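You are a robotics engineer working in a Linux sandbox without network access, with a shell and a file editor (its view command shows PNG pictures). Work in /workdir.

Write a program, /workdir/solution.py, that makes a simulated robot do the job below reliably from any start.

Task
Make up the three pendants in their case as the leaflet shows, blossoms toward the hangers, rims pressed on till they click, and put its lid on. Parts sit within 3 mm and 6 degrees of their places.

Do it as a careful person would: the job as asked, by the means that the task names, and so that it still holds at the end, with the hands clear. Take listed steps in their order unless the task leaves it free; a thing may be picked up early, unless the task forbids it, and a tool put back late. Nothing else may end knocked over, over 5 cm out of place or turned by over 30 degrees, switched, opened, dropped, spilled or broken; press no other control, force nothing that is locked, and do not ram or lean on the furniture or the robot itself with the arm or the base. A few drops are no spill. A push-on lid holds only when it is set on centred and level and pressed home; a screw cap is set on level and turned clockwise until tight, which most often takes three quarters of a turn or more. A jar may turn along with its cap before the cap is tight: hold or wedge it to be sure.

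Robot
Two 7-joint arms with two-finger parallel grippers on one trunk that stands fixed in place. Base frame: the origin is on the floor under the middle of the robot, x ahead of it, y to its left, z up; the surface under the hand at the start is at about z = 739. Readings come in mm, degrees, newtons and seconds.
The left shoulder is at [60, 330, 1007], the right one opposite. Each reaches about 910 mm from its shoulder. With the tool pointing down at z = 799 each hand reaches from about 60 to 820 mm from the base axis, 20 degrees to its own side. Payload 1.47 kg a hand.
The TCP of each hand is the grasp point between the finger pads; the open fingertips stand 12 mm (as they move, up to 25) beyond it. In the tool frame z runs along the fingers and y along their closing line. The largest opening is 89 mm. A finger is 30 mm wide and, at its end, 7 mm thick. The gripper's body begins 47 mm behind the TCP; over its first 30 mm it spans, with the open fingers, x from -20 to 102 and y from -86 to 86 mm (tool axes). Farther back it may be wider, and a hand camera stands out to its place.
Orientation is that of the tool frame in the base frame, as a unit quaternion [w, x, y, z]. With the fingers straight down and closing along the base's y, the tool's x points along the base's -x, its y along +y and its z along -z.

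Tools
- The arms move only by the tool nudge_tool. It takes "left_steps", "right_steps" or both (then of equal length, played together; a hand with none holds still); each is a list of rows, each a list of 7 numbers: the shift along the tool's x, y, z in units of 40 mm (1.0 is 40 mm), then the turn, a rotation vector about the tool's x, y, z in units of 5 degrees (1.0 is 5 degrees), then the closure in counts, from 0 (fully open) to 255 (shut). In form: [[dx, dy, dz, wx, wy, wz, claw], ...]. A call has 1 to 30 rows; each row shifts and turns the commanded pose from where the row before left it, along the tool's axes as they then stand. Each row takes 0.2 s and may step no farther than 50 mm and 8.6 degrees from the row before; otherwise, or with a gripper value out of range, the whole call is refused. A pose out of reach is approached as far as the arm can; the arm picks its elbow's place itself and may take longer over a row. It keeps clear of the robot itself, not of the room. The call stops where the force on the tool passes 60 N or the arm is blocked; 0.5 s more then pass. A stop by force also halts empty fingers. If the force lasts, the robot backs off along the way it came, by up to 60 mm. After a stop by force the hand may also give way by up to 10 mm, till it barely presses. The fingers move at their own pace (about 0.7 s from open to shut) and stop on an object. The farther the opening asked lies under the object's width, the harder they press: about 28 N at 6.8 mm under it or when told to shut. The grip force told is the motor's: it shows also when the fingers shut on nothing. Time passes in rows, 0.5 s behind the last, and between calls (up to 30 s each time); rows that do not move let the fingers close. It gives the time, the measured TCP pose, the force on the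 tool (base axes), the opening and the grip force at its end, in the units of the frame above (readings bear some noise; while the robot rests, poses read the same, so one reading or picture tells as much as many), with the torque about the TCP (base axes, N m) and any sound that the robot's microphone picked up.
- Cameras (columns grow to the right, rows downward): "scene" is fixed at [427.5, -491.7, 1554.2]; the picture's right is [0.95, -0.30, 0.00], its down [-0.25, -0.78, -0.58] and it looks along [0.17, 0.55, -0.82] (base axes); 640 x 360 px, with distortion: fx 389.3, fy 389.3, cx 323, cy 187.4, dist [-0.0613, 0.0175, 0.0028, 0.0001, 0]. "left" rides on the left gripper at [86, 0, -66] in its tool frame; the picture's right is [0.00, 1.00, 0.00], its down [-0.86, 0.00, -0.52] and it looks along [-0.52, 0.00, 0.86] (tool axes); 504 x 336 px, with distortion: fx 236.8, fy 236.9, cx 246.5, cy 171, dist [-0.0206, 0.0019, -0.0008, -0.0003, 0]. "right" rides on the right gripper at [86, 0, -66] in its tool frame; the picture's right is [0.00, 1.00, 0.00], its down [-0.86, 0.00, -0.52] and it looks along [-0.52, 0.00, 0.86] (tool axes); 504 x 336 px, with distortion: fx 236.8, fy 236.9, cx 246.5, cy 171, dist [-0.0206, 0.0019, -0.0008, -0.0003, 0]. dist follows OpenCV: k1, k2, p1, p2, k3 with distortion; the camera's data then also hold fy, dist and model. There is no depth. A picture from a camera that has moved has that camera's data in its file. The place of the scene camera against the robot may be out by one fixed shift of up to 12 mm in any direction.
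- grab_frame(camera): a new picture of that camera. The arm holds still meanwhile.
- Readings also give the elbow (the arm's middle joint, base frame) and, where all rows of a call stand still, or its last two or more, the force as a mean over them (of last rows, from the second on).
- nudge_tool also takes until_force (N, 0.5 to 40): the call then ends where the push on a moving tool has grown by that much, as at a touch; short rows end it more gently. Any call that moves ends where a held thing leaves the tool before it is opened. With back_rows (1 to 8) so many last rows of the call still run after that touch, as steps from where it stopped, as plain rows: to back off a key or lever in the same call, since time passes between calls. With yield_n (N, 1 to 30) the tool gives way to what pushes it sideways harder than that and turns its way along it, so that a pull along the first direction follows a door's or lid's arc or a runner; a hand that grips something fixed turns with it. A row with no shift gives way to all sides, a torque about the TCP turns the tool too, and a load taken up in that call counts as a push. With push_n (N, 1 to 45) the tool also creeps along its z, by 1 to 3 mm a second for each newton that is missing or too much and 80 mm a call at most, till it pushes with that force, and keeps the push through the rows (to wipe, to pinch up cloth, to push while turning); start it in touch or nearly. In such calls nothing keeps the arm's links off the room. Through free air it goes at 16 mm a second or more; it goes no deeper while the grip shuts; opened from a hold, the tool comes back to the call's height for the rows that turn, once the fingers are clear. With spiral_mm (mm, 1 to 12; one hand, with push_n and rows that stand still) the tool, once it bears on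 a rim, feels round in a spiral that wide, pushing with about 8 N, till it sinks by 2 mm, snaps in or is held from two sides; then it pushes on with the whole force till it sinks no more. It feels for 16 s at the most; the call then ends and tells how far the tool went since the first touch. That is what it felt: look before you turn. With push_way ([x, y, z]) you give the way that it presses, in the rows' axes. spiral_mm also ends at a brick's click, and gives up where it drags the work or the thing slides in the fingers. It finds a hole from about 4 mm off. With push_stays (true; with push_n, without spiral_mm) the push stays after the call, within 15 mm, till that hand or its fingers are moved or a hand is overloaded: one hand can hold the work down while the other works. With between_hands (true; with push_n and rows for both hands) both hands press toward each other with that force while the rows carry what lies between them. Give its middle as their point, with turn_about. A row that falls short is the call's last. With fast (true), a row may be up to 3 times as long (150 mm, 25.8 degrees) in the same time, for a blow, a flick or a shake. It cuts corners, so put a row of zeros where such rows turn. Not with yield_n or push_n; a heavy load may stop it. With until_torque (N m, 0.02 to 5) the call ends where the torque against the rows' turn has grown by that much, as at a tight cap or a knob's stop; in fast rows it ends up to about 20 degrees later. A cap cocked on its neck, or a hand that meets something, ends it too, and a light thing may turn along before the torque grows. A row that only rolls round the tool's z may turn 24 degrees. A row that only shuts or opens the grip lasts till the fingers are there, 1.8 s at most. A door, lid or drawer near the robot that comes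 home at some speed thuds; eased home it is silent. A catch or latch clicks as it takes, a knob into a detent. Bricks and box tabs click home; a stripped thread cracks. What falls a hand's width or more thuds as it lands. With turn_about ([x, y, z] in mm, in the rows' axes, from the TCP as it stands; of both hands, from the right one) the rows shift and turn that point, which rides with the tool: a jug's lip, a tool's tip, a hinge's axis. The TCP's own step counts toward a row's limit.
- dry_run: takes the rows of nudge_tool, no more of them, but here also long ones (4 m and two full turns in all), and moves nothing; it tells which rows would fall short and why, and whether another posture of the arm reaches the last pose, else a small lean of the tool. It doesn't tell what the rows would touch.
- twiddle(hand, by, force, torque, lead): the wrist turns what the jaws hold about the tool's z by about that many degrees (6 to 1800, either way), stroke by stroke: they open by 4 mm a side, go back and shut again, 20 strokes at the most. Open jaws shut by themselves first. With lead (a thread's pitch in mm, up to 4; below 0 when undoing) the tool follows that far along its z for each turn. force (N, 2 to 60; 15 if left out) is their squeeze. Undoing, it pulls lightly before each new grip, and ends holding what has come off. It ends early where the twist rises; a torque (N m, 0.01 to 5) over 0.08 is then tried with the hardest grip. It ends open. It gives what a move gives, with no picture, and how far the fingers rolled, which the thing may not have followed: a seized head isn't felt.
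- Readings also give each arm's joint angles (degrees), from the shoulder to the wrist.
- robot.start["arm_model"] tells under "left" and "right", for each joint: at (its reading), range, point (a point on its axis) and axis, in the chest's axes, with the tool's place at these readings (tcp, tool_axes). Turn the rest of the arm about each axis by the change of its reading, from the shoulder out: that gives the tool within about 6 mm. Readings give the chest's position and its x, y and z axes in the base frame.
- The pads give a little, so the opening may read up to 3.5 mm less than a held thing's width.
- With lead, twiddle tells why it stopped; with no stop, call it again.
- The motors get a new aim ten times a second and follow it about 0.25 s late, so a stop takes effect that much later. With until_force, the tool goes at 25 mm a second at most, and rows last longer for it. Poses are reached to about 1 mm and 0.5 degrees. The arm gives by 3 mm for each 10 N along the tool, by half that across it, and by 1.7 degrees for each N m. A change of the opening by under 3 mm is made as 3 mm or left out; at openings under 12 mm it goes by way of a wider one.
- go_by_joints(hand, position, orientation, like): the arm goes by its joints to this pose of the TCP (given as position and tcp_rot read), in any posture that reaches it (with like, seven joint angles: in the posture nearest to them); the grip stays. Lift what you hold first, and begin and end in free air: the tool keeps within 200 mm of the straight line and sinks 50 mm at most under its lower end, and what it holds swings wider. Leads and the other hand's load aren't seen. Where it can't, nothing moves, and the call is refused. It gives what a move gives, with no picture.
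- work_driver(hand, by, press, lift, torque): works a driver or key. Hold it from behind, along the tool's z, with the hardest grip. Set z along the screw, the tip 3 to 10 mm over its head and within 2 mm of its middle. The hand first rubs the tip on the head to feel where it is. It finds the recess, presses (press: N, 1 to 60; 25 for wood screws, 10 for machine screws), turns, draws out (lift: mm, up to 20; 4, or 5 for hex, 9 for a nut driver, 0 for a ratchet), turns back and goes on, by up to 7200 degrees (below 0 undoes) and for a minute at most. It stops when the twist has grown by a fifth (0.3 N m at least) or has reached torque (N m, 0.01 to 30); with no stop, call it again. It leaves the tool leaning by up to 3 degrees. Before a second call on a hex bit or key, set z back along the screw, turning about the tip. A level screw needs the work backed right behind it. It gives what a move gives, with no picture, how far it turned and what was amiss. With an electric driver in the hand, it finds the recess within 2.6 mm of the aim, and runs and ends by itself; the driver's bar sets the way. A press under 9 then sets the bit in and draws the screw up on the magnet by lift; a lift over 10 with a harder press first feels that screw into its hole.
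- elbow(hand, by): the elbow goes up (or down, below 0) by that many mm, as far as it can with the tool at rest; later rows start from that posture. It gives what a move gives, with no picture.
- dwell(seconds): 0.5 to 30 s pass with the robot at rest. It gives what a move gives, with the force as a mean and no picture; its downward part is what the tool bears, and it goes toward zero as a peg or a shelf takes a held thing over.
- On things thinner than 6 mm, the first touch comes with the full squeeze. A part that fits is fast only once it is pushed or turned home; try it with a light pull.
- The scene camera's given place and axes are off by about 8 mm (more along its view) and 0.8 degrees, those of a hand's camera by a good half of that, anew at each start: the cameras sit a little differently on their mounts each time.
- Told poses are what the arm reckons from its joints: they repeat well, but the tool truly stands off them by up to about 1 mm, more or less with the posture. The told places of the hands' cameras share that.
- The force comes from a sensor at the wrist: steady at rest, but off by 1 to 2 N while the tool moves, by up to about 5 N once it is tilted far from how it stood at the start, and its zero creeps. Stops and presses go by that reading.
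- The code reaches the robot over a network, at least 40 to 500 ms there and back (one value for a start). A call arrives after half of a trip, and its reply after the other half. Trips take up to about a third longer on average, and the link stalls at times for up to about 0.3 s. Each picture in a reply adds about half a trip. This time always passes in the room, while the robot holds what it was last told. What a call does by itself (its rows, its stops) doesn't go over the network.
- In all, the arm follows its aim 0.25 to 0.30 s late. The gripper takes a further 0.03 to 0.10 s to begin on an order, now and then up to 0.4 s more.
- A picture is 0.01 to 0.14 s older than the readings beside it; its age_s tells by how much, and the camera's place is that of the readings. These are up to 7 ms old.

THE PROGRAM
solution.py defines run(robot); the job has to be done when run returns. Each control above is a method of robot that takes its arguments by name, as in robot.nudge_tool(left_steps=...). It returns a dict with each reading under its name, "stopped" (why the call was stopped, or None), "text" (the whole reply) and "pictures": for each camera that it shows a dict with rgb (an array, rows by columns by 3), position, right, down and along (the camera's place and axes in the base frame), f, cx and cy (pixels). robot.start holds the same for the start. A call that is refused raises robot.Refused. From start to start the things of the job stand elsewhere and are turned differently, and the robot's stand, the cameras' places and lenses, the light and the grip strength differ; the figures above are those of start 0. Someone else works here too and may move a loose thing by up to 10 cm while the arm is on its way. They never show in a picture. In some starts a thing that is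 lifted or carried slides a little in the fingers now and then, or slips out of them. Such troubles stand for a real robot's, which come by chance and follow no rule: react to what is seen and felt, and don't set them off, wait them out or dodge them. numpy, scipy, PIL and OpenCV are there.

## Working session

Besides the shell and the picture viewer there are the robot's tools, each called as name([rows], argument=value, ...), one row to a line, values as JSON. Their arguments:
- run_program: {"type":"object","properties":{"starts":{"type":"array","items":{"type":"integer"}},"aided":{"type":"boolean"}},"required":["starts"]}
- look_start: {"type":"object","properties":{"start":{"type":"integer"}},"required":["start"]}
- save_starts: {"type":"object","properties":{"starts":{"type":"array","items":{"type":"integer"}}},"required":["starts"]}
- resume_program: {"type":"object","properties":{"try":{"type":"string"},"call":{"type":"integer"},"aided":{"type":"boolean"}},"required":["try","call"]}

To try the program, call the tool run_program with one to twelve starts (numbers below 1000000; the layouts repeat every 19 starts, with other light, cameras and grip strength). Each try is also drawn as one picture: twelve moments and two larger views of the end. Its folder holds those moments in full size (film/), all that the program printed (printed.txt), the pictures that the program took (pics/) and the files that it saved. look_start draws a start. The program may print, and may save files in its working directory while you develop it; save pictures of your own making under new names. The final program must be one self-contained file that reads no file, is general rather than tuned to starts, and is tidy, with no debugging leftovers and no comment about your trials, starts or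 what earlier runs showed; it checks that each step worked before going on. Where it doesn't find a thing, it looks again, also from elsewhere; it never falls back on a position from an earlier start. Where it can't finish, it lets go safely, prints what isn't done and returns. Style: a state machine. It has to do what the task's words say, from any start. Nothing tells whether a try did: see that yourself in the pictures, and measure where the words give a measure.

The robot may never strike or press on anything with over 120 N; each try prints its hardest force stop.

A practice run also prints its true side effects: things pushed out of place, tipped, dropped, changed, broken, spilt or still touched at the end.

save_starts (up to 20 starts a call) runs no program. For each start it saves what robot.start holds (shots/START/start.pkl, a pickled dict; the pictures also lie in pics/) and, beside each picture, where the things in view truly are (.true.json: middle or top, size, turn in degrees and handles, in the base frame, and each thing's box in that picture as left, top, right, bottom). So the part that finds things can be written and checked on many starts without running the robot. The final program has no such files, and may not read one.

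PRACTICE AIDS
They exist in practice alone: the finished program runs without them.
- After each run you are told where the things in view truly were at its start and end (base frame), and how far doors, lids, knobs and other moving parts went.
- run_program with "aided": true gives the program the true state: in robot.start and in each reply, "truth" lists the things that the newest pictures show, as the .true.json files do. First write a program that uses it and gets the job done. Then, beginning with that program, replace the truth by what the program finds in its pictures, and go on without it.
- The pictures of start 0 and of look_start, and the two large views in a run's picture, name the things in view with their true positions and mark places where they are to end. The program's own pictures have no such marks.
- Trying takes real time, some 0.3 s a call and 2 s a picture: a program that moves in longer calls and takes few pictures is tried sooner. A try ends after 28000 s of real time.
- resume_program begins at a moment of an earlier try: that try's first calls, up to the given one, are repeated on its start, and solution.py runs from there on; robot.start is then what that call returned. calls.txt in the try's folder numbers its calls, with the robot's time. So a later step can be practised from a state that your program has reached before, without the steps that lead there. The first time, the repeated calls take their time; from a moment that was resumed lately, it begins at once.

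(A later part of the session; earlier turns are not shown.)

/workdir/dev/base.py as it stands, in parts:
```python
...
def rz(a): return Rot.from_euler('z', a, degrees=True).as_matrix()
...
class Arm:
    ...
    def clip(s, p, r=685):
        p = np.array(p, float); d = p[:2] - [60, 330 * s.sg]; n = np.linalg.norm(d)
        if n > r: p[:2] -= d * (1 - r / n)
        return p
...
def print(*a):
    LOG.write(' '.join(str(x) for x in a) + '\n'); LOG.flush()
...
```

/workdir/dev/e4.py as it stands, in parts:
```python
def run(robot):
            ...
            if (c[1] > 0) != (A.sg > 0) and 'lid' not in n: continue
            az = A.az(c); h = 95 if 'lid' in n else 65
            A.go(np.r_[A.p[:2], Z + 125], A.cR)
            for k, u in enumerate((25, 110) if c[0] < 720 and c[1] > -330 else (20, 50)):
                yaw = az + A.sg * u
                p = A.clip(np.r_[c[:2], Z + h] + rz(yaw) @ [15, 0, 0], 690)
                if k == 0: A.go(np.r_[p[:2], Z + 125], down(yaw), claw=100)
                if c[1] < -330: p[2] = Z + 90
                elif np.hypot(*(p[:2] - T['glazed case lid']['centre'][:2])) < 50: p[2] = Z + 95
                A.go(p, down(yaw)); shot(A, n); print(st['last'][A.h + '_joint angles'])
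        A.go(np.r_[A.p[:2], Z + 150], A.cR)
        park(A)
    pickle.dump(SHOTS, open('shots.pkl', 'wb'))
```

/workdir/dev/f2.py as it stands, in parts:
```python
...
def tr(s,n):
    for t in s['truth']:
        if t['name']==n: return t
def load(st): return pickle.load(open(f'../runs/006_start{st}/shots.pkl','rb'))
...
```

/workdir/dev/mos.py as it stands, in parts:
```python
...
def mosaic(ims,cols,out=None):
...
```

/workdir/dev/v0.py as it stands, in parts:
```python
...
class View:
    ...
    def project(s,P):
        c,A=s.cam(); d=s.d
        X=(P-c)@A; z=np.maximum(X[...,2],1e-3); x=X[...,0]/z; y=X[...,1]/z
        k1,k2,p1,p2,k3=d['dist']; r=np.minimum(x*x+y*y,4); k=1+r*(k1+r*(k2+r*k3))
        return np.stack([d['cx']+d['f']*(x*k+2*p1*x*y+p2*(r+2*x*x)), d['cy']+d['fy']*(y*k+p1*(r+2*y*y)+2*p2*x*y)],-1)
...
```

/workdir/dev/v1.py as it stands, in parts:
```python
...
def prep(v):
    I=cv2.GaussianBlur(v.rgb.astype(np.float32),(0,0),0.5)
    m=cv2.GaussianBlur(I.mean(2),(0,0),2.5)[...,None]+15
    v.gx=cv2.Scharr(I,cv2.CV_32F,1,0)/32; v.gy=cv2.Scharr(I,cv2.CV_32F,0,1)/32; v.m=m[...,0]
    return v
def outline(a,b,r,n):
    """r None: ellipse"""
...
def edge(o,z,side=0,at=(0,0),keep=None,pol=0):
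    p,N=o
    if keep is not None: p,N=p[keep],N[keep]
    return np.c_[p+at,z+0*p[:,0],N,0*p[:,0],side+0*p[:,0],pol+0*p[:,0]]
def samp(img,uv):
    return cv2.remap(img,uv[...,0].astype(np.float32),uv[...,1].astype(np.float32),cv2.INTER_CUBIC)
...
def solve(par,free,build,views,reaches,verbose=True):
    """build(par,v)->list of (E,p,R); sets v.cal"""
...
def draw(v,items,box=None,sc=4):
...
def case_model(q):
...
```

View /workdir/view/a.png

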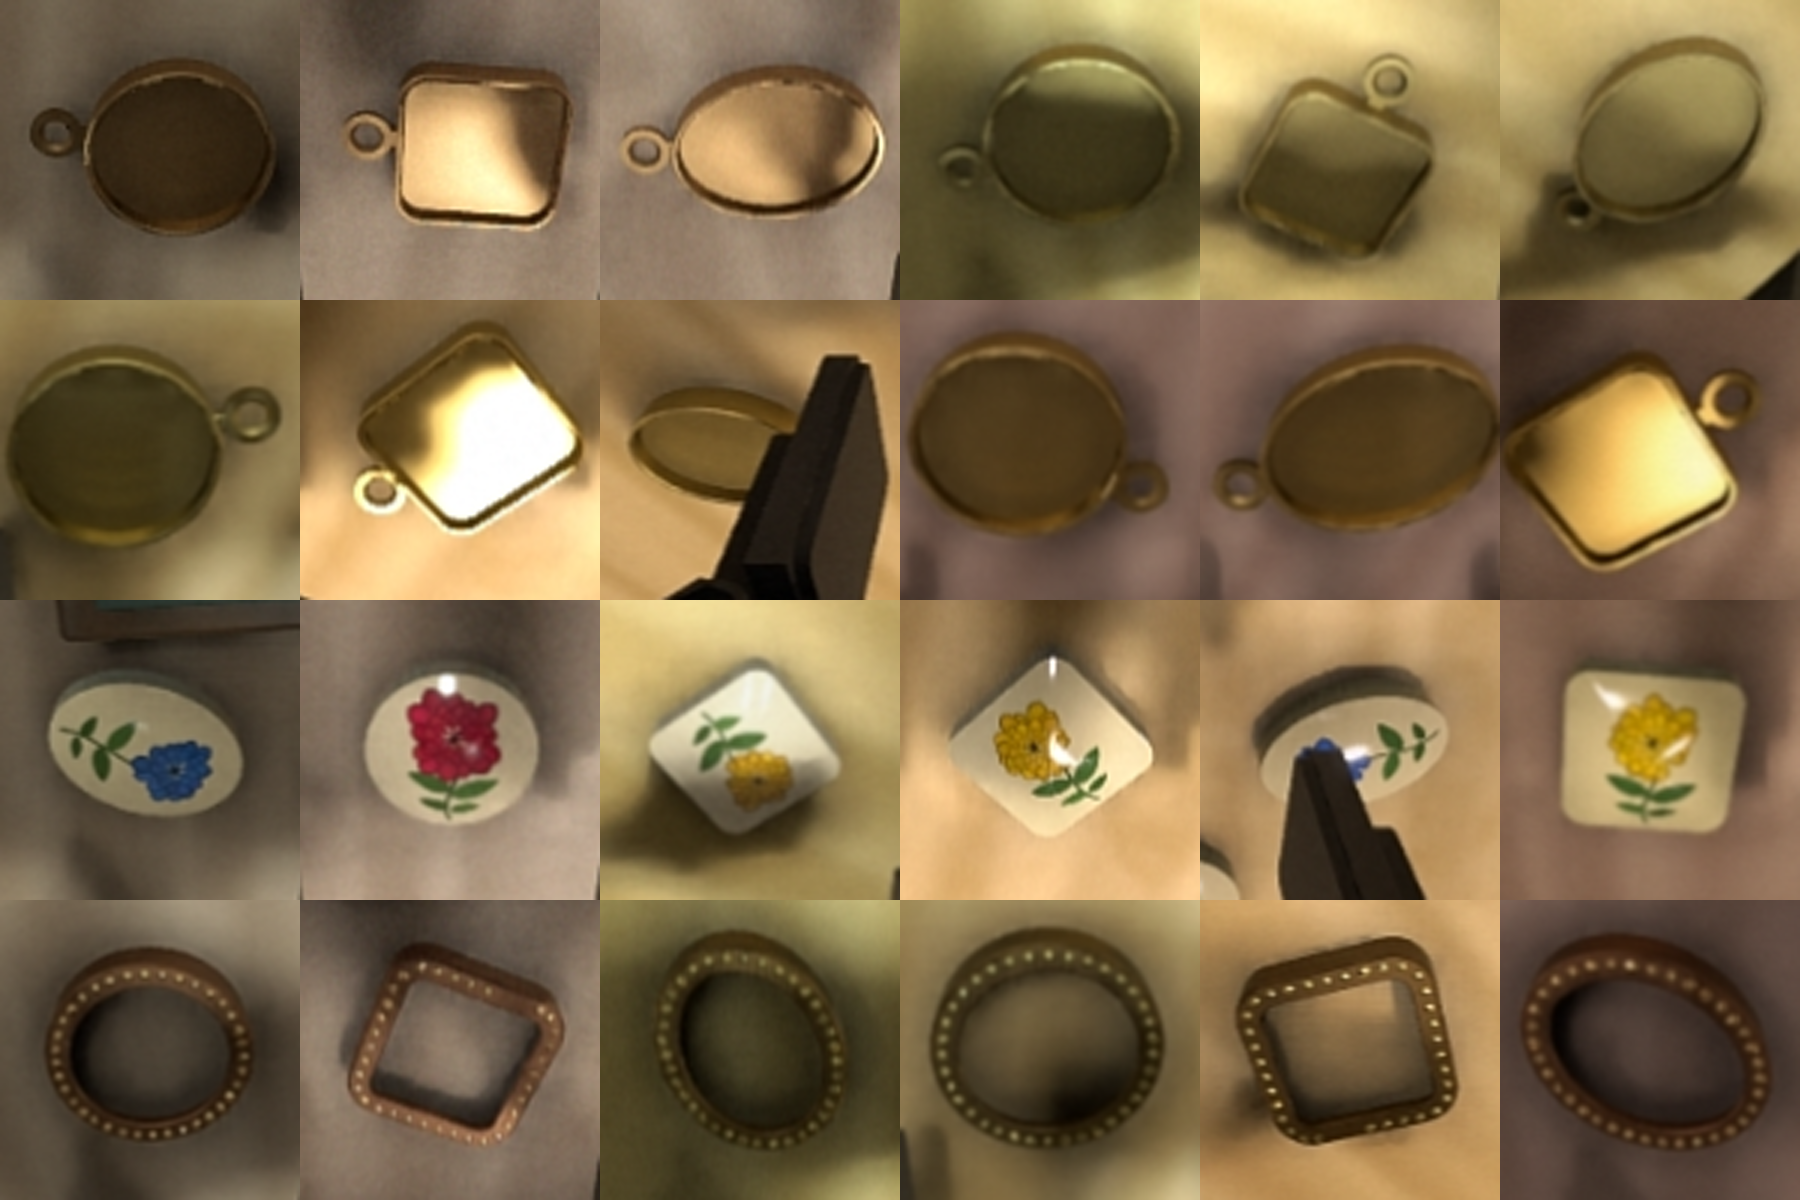

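```bash
cd /workdir/dev; cat > f4.py <<'E'
from f2 import *
Q=pickle.load(open('cal0.pkl','rb'))
D=dict(oa=21.72,ob=27.44,ra=24.56,sa=22.66,sr=9,zf=21.1,pitch=67,py=-5.72,fa=102.1,fb=37.9,fe=0.4,pa=109.8,pb=45.65,zp=14.5,pe=0)
cal=['c%d'%i for i in range(6)]
def build(q,v):
    v.cal=np.array([q['c%d'%i] for i in range(6)])
    E=case_model(q); return [(E[E[:,6]<1],np.array([q['x'],q['y'],q['z']]),rz(q['yaw']))]
out={}
for (st,h),q0 in Q.items():
    S=load(st)
    C=[s for s in S if s['tag']=='cal' and s['hand']==h]; t=tr(C[-1],'pendant case')
    V=[prep(View(s)) for s in C if tr(s,'pendant case') and tr(s,'pendant case')['centre']==t['centre']]
    q=dict(q0); q.update(D); q['s']=q0['pitch']/67; q['z']=q0['z']+q0['zf']-21.1*q['s']
    solve(q,cal+['x','y','z','yaw','s'],build,V,[2,1.5,1])
    print(st,h,t['centre'],t['yaw'],t['foot_top_z'],' '.join('%s=%.2f'%(k,q[k]) for k in ['x','y','z','yaw']+cal),'s=%.4f'%q['s'])
    out[st,h]=q
    o=[]
    for v in V:
        q2=dict(q); solve(q2,['x','y','z','yaw'],build,[v],[1,1],False); o.append([q2[k]-q[k] for k in ['x','y','z','yaw']])
    print('   per-view sd',np.round(np.std(o,0),2))
pickle.dump(out,open('cal1.pkl','wb'))
E
time python3 f4.py | grep -v 'med res'
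cat > f5.py <<'E'
from f2 import *
Q=pickle.load(open('cal1.pkl','rb'))
def inset(sh,d): return (sh[0]-d,sh[1]-d,None if sh[2] is None else max(sh[2]-d,.5))
def shape(q,n):
    return {'oval':(q['oa'],q['ob'],None),'round':(q['ra'],q['ra'],None),'square':(q['sa'],q['sa'],q['sr'])}[n]
def model(q,n,kind):
    sh=shape(q,n); O=lambda d:outline(*inset(sh,d),80)
    if kind=='setting':
        eye=(0,sh[1]+q['ey']); eo=outline(q['eR'],q['eR'],None,24); k=eo[1][:,1]>-.6
        E=[edge(O(0),q['z0'],1),edge(O(0.15),q['h'],-1),edge(O(q['t']),q['h2'],0),edge(O(q['t']),q['fl'],-1),edge(eo,0.1,1,eye,k),edge(eo,q['ez'],-1,eye,k)]
    elif kind=='glass':
        E=[edge(O(0),q['z0'],1),edge(O(0),q['h'],0)]
    else:
        E=[edge(O(0),q['z0'],1),edge(O(0.2),q['h'],-1),edge(O(q['t']),q['h2'],1),edge(O(q['t2']),q['fl'],-1)]
    return np.vstack(E)
INIT={'setting':dict(oa=17.2,ob=22.9,ra=19.7,sa=18,sr=6,z0=0.1,h=7.7,h2=7.7,t=1.5,fl=4,ey=7.2,eR=5.5,ez=3),
      'glass':dict(oa=15.2,ob=21,ra=17.7,sa=16.1,sr=5,z0=0.1,h=7.5),
      'rim':dict(oa=19.2,ob=25,ra=22.1,sa=20.1,sr=8,z0=0.1,h=7.7,h2=8.3,t=5.5,t2=5.5,fl=3)}
for kind in sys.argv[1:]:
    q=dict(INIT[kind]); V=[]; free=[]
    for st in (0,4,5,14):
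        S=load(st)
        for s in S:
            if kind in s['tag'] and tr(s,s['tag']):
                t=tr(s,s['tag']); c=Q[st,s['hand']]; v=prep(View(s,np.array([c['c%d'%i] for i in range(6)])))
                v.n=s['tag'].split()[0]; v.s=(Q[st,'left']['s']+Q[st,'right']['s'])/2; v.key='%d%s'%(st,v.n); v.z=c['z']; v.t=t
                if np.linalg.norm(v.cam()[0]-t['centre'])>200: continue
                for k,x in zip('xyw',t['centre'][:2]+[t['yaw']]):
                    q[v.key+k]=x
                    if kind=='setting' and k!='w': q[v.key+k]-=(rz(t['yaw'])@[0,6.2,0])['xy'.index(k)]
                    if v.key+k not in free and not (k=='w' and v.n=='round' and kind!='setting'): free.append(v.key+k)
                q[v.key+'z']=0
                V.append(v)
    def build(q,v):
        E=model(q,v.n,kind); E[:,:3]*=v.s
        return [(E,np.array([q[v.key+'x'],q[v.key+'y'],v.z+q[v.key+'z']]),rz(q[v.key+'w']))]
    for key in sorted({v.key for v in V}):
        solve(q,[f for f in free if f[:-1]==key],build,[v for v in V if v.key==key],[3,2,1.5],False)
    dims=[k for k in INIT[kind] if k!='z0']
    for it,r in enumerate([2,1.5,1,1]):
        solve(q,dims,build,V,[r],it==3)
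        for key in sorted({v.key for v in V}):
            vs=[v for v in V if v.key==key]
            solve(q,[f for f in free if f[:-1]==key]+[key+'z'],build,vs,[r],False)
    print(kind,{k:round(float(q[k]),2) for k in dims})
    for key in sorted({v.key for v in V}):
        v=[v for v in V if v.key==key][0]; t=v.t; c=np.array([q[key+'x'],q[key+'y'],0])+(rz(q[key+'w'])@[0,6.2,0])*(kind=='setting')
        print(key,np.round([*(c[:2]-t['centre'][:2]),q[key+'z'],q[key+'w']-t['yaw']],1),end=' | ')
    print()
    pickle.dump(q,open(f'q_{kind}.pkl','wb'))
    mosaic([draw(v,build(q,v),None,4)[60:420,60:420] for v in V[::2][:10]],5,f'../view/{kind}.png')
E
time python3 f5.py setting glass rim
```

```text
0 left [583.0, -45.0, 751.0] -89.0 [739.0, 764.0] x=583.20 y=-46.17 z=738.12 yaw=-89.37 c0=0.08 c1=1.89 c2=-12.38 c3=-0.18 c4=0.24 c5=0.40 s=1.0005
   per-view sd [0.15 0.16 0.16 0.05]
0 right [583.0, -45.0, 751.0] -89.0 [739.0, 764.0] x=582.91 y=-45.20 z=738.85 yaw=-89.52 c0=1.61 c1=-1.77 c2=-7.07 c3=0.05 c4=0.18 c5=-0.24 s=0.9926
   per-view sd [0.16 0.16 0.3  0.04]
4 left [595.0, -38.0, 751.0] -93.0 [739.0, 764.0] x=596.37 y=-38.16 z=739.76 yaw=-93.45 c0=3.12 c1=-1.16 c2=-9.59 c3=-0.25 c4=0.51 c5=-0.26 s=0.9787
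   per-view sd [0.12 0.05 0.08 0.01]
4 right [595.0, -38.0, 751.0] -93.0 [739.0, 764.0] x=595.87 y=-37.07 z=739.14 yaw=-93.22 c0=2.85 c1=0.97 c2=-1.92 c3=0.35 c4=-0.16 c5=-0.05 s=0.9832
   per-view sd [0.12 0.1  0.12 0.05]
5 left [625.0, 47.0, 748.0] -91.0 [735.0, 761.0] x=625.55 y=47.49 z=735.09 yaw=-90.81 c0=1.26 c1=-0.94 c2=-3.82 c3=0.18 c4=-0.43 c5=0.30 s=1.0129
   per-view sd [0.15 0.12 0.21 0.04]
5 right [625.0, 47.0, 748.0] -91.0 [735.0, 761.0] x=624.80 y=47.88 z=734.96 yaw=-90.78 c0=-2.28 c1=5.39 c2=0.98 c3=-0.10 c4=-0.53 c5=0.12 s=1.0100
   per-view sd [0.17 0.13 0.17 0.04]
14 left [592.0, -27.0, 751.0] -94.0 [738.0, 765.0] x=592.72 y=-26.68 z=738.30 yaw=-93.79 c0=0.45 c1=4.53 c2=1.92 c3=0.39 c4=-0.26 c5=0.17 s=1.0395
   per-view sd [0.16 0.09 0.11 0.06]
14 right [592.0, -27.0, 751.0] -94.0 [738.0, 765.0] x=592.02 y=-27.13 z=738.43 yaw=-93.79 c0=2.48 c1=-2.39 c2=5.08 c3=0.38 c4=0.65 c5=-0.41 s=1.0382
   per-view sd [0.23 0.08 0.2  0.03]
med res [0.19 0.19 0.2  0.28 0.22 0.16 0.2  0.18 0.37 0.27 0.19 0.23 0.2  0.08
 0.17 0.19 0.21 0.17 0.31 0.2  0.17 0.17]
setting {'oa': 17.18, 'ob': 22.81, 'ra': 19.87, 'sa': 18.13, 'sr': 6.93, 'h': 8.44, 'h2': 7.1, 't': 0.92, 'fl': 3.2, 'ey': 6.85, 'eR': 5.56, 'ez': 2.5}
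0oval [-0.  -0.5  0.2  0.4] | 0round [-0.1  0.5  0.3 -0.4] | 0square [-0.7 -0.7  0.7  0.1] | 14oval [ 0.1 -0.  -0.1 -0.8] | 14round [-0.4 -0.3 -0.2  0.2] | 14square [0.3 0.2 0.2 0.1] | 4oval [ 0.6 -0.2 -0.2 -0.3] | 4round [ 0.4  0.2 -0.4 -0.2] | 4square [0.  0.1 0.2 0.4] | 5round [-0.9  0.8 -0.1  0.4] | 5square [ 0.4  0.1  0.1 -0.4] | 
med res [0.13 0.17 0.09 0.11 0.12 0.13 0.08 0.08 0.08 0.1  0.13 0.09 0.06 0.09
 0.1  0.09 0.1  0.06 0.07 0.05 0.09 0.06]
glass {'oa': 15.29, 'ob': 21.01, 'ra': 18.17, 'sa': 16.28, 'sr': 4.98, 'h': 7.61}
0oval [-0.5  0.6  0.3 -0.3] | 0round [-0.2 -0.3  0.7  0. ] | 0square [ 0.2 -0.1  0.8  0.3] | 14oval [-0.1 -0.4 -0.2  0.3] | 14square [ 0.   0.3  0.1 -0.2] | 4oval [-0.1  0.6 -0.   0. ] | 4round [ 0.5 -0.2 -0.3  0. ] | 4square [ 0.5 -0.5 -0.2  0.2] | 5oval [-0.2  0.2  0.2  0.2] | 5round [-0.2  0.5  0.   0. ] | 5square [-0.   0.   0.1 -0.2] | 
med res [0.14 0.17 0.1  0.1  0.18 0.12 0.16 0.19 0.12 0.14 0.23 0.24 0.12 0.11
 0.21 0.17 0.22 0.18 0.21 0.14 0.19 0.1  0.27 0.26]
rim {'oa': 19.24, 'ob': 24.99, 'ra': 22.06, 'sa': 20.2, 'sr': 8.83, 'h': 8.16, 'h2': 8.47, 't': 5.23, 't2': 4.4, 'fl': 4.16}
0oval [-0.3  0.2  0.1  0.6] | 0round [-0.1  0.2  0.5  0. ] | 0square [-0.8 -0.   1.2  0.4] | 14oval [-0.2  0.4  0.4 -0.2] | 14round [-0.5  0.  -0.2  0. ] | 14square [-0.   0.2  0.9 -0. ] | 4oval [ 0.4  0.7  0.1 -1.2] | 4round [-0.1  0.1  0.1  0. ] | 4square [ 0.9 -0.8  0.   0.2] | 5oval [-0.3  0.9  0.2 -0.8] | 5round [-0.5  0.7  0.2  0. ] | 5square [-0.3 -0.2  0.3  0.6] | 
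real	0m19.920s
user	0m30.766s
sys	0m0.214s

real	0m14.705s
user	0m20.759s
sys	0m0.239s
```

View /workdir/view/setting.png

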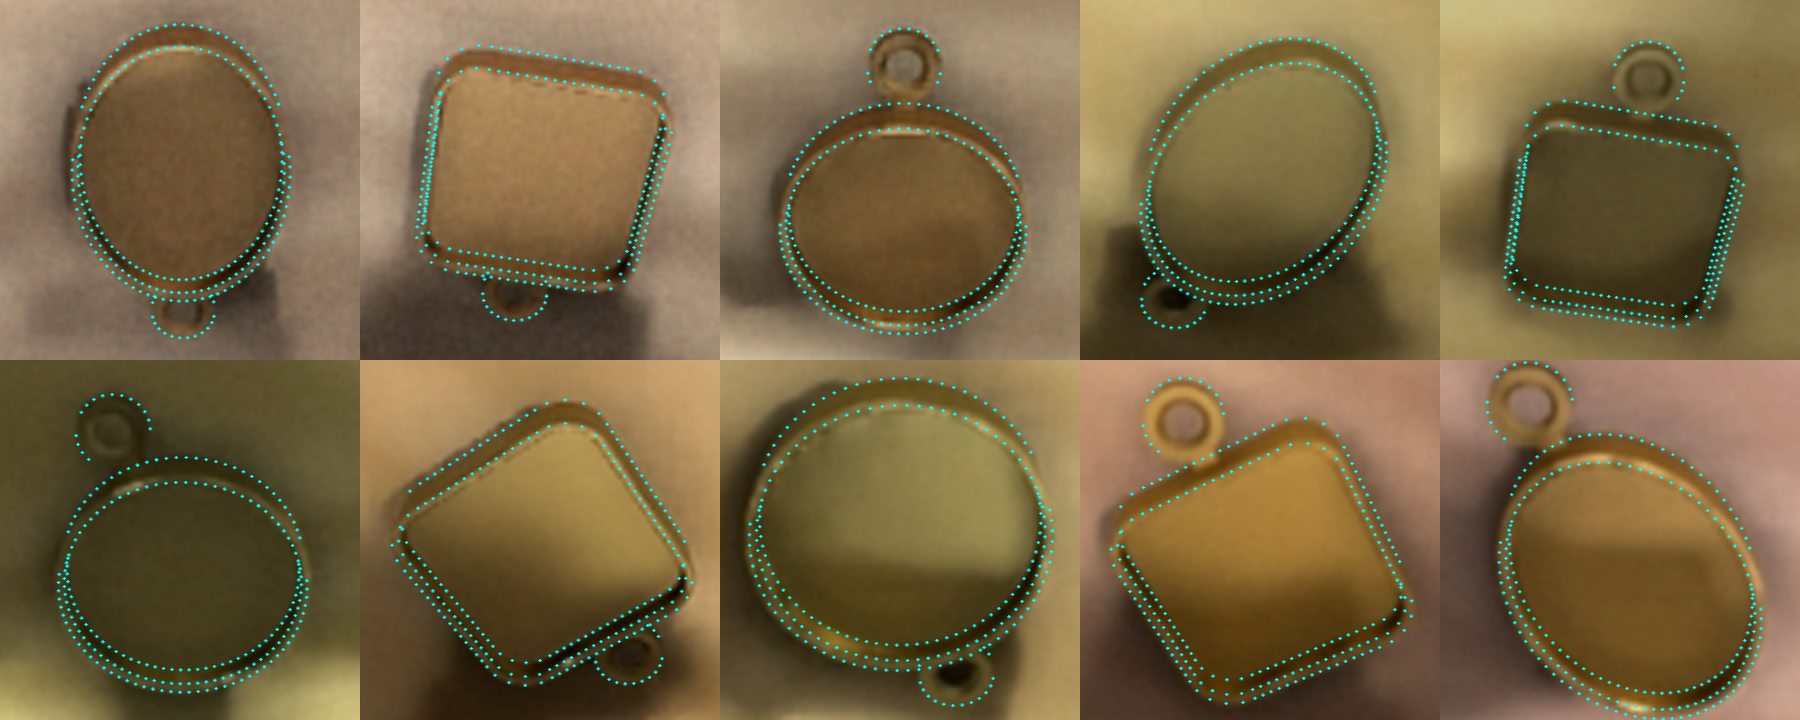

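```bash
cd /workdir/dev; cat > f6.py <<'E'
from f2 import *
Q=pickle.load(open('cal1.pkl','rb')); q=pickle.load(open('q_glass.pkl','rb'))
ims=[];lid=[];M={'left':[],'right':[]}
for st in (0,4,5,14):
    S=load(st)
    for h in M:
        m=np.array([s['R'].T@(s['position']-s['p']) for s in S if s['hand']==h]); print(st,h,np.round(np.median(m,0),2),np.round(m.std(0),2),np.round(abs(m-np.median(m,0)).max(0),2))
    for s in S:
        c=Q[st,s['hand']]; v=View(s,np.array([c['c%d'%i] for i in range(6)]))
        if 'lid' in s['tag'] and s['hand']=='right': lid.append(s['rgb'][60:,:,::-1])
        n=s['tag'].split()[0]; key='%d%s'%(st,n)
        if 'glass' in s['tag'] and key+'x' in q:
            X,Y=np.meshgrid(np.arange(-22,22,.25),-np.arange(-22,22,.25))
            rho={'oval':(X/15.2)**2+(Y/20.9)**2,'round':(X*X+Y*Y)/17.9**2,'square':((X**4+Y**4)/16.2**4)**.5}[n]
            P=np.stack([X,Y,7.6+3.8*np.clip(1-rho,0,1)],-1)*c['s']@rz(q[key+'w']).T+[q[key+'x'],q[key+'y'],c['z']+q[key+'z']]
            im=samp(s['rgb'],v.project(P))[...,::-1].copy(); im[:,88]=0
            ims.append((n,im))
ims.sort(key=lambda a:a[0])
mosaic([i for _,i in ims],8,'../view/a.png')
mosaic(lid[0:2]+lid[5:6],3,'../view/b.png')
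for t in load(0)[2]['truth']+load(0)[8]['truth']:
    if 'leaf' in t['name']: print(t)
E
python3 f6.py
```

```text
0 left [ 86.01  -1.17 -66.02] [0.22 0.19 0.19] [0.42 0.45 0.42]
0 right [ 86.33   0.66 -66.21] [0.2  0.21 0.19] [0.42 0.41 0.41]
4 left [ 86.    -1.11 -65.9 ] [0.25 0.16 0.2 ] [1.14 0.41 0.58]
4 right [ 86.28   0.62 -66.17] [0.22 0.23 0.16] [0.44 0.69 0.36]
5 left [ 85.97  -1.13 -65.92] [0.14 0.18 0.18] [0.3  0.34 0.38]
5 right [ 86.31   0.75 -66.2 ] [0.13 0.27 0.16] [0.31 0.82 0.42]
14 left [ 85.96  -1.19 -65.88] [0.24 0.2  0.14] [0.98 0.41 0.37]
14 right [ 86.3    0.67 -66.09] [0.15 0.2  0.17] [0.44 0.49 0.39]
{'name': 'pendant leaflet', 'centre': [900.0, 45.0, 871.0], 'size': [420.0, 193.0, 265.0], 'yaw': -83.0, 'tilt': 0, 'foot_top_z': [739.0, 1004.0]}
```

View /workdir/view/a.png

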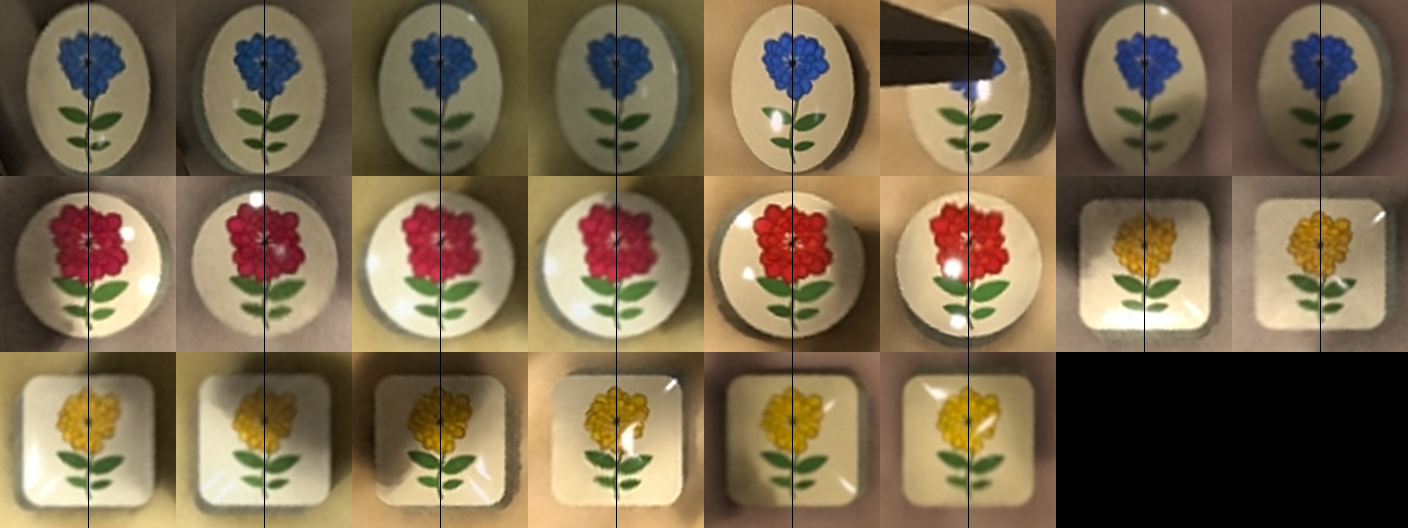

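View /workdir/view/b.png

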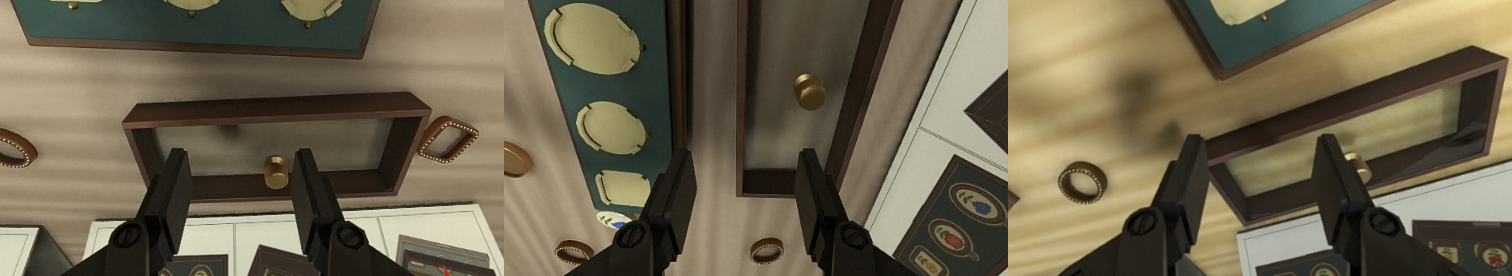

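```bash
cd /workdir/dev; cat > f7.py <<'E'
from f2 import *
Q=pickle.load(open('cal1.pkl','rb'))
def model(q):
    k=outline(1,1,.1,160)[1]; k=abs(k).max(1)>.999
    O=lambda d:outline(q['a']-d,q['b']-d,3,160)
    kn=outline(q['kr'],q['kr'],None,24)
    return np.vstack([edge(O(0),q['z0'],1,keep=k,pol=1),edge(O(0.2),q['h'],-1,keep=k),edge(O(q['t']),q['h2'],1,keep=k),edge(O(q['t2']),0,-1,keep=k,pol=-1),edge(kn,q['kh'],-1),edge(kn,q['kl'],1)])
q=dict(a=108.5,b=44.7,z0=0,h=27,h2=27,t=5,t2=5,kr=7.5,kh=46.5,kl=38); dims=[k for k in q if k!='z0']; V=[];free=[]
for st in (0,4,5,14):
    for s in load(st):
        t=tr(s,'glazed case lid')
        if t and ('lid' in s['tag'] or s['tag']=='cal'):
            c=Q[st,s['hand']]; v=prep(View(s,np.array([c['c%d'%i] for i in range(6)])))
            if np.linalg.norm(v.cam()[0]-t['centre'])>260: continue
            v.s=c['s']; v.key='%d%s'%(st,s['hand']); v.z=c['z']; v.t=t; V.append(v)
            for k,x in zip('xyw',t['centre'][:2]+[t['yaw']]): q[v.key+k]=x
def build(q,v):
    E=model(q); E[:,:3]*=v.s
    return [(E,np.array([q[v.key+'x'],q[v.key+'y'],v.z]),rz(q[v.key+'w']))]
for it,r in enumerate([4,3,2,1.5,1,1]):
    solve(q,dims,build,V,[r],it==5)
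    for key in sorted({v.key for v in V}): solve(q,[key+k for k in 'xyw'],build,[v for v in V if v.key==key],[r],False)
print({k:round(float(q[k]),2) for k in dims})
for key in sorted({v.key for v in V}):
    t=[v for v in V if v.key==key][0].t; print(key,np.round([q[key+'x']-t['centre'][0],q[key+'y']-t['centre'][1],q[key+'w']-t['yaw']],1),end=' | ')
W=[v for v in V if 'lid' in v.d['tag']]
mosaic([draw(v,build(q,v),(100,60,340,230),2) for v in (W[2],W[3],W[7])],3,'../view/a.png')
E
python3 f7.py
```

```text
med res [0.15 0.15 0.13 0.18 0.15 0.2  0.27 0.19 0.35 0.12 0.12 0.07 0.1  0.13
 0.19 0.1  0.08 0.2  0.1  0.11 0.24 0.13 0.12 0.33 0.09 0.42 0.16 0.19
 0.11 0.12 0.46 0.27 1.03 0.08 0.1  0.12 0.14 0.33 0.04 0.12 0.12 0.07
 0.07 0.14 0.31 0.06 0.11 0.08 0.07 0.12 0.17 0.49 0.   0.3  0.13 0.18]
{'a': 108.76, 'b': 44.5, 'h': 28.32, 'h2': 27.92, 't': 5.5, 't2': 5.24, 'kr': 8.42, 'kh': 45.95, 'kl': 36.98}
0left [0.7 0.2 0. ] | 0right [-0.3  0.5 -0.1] | 14left [0.7 0.9 0.5] | 14right [-0.1  0.4  0.3] | 4left [ 0.8 -0.9 -0.1] | 4right [0.4 0.7 0.1] | 5left [0.2 0.5 0.4] | 5right [-1.3  0.9  0.4] | 
```

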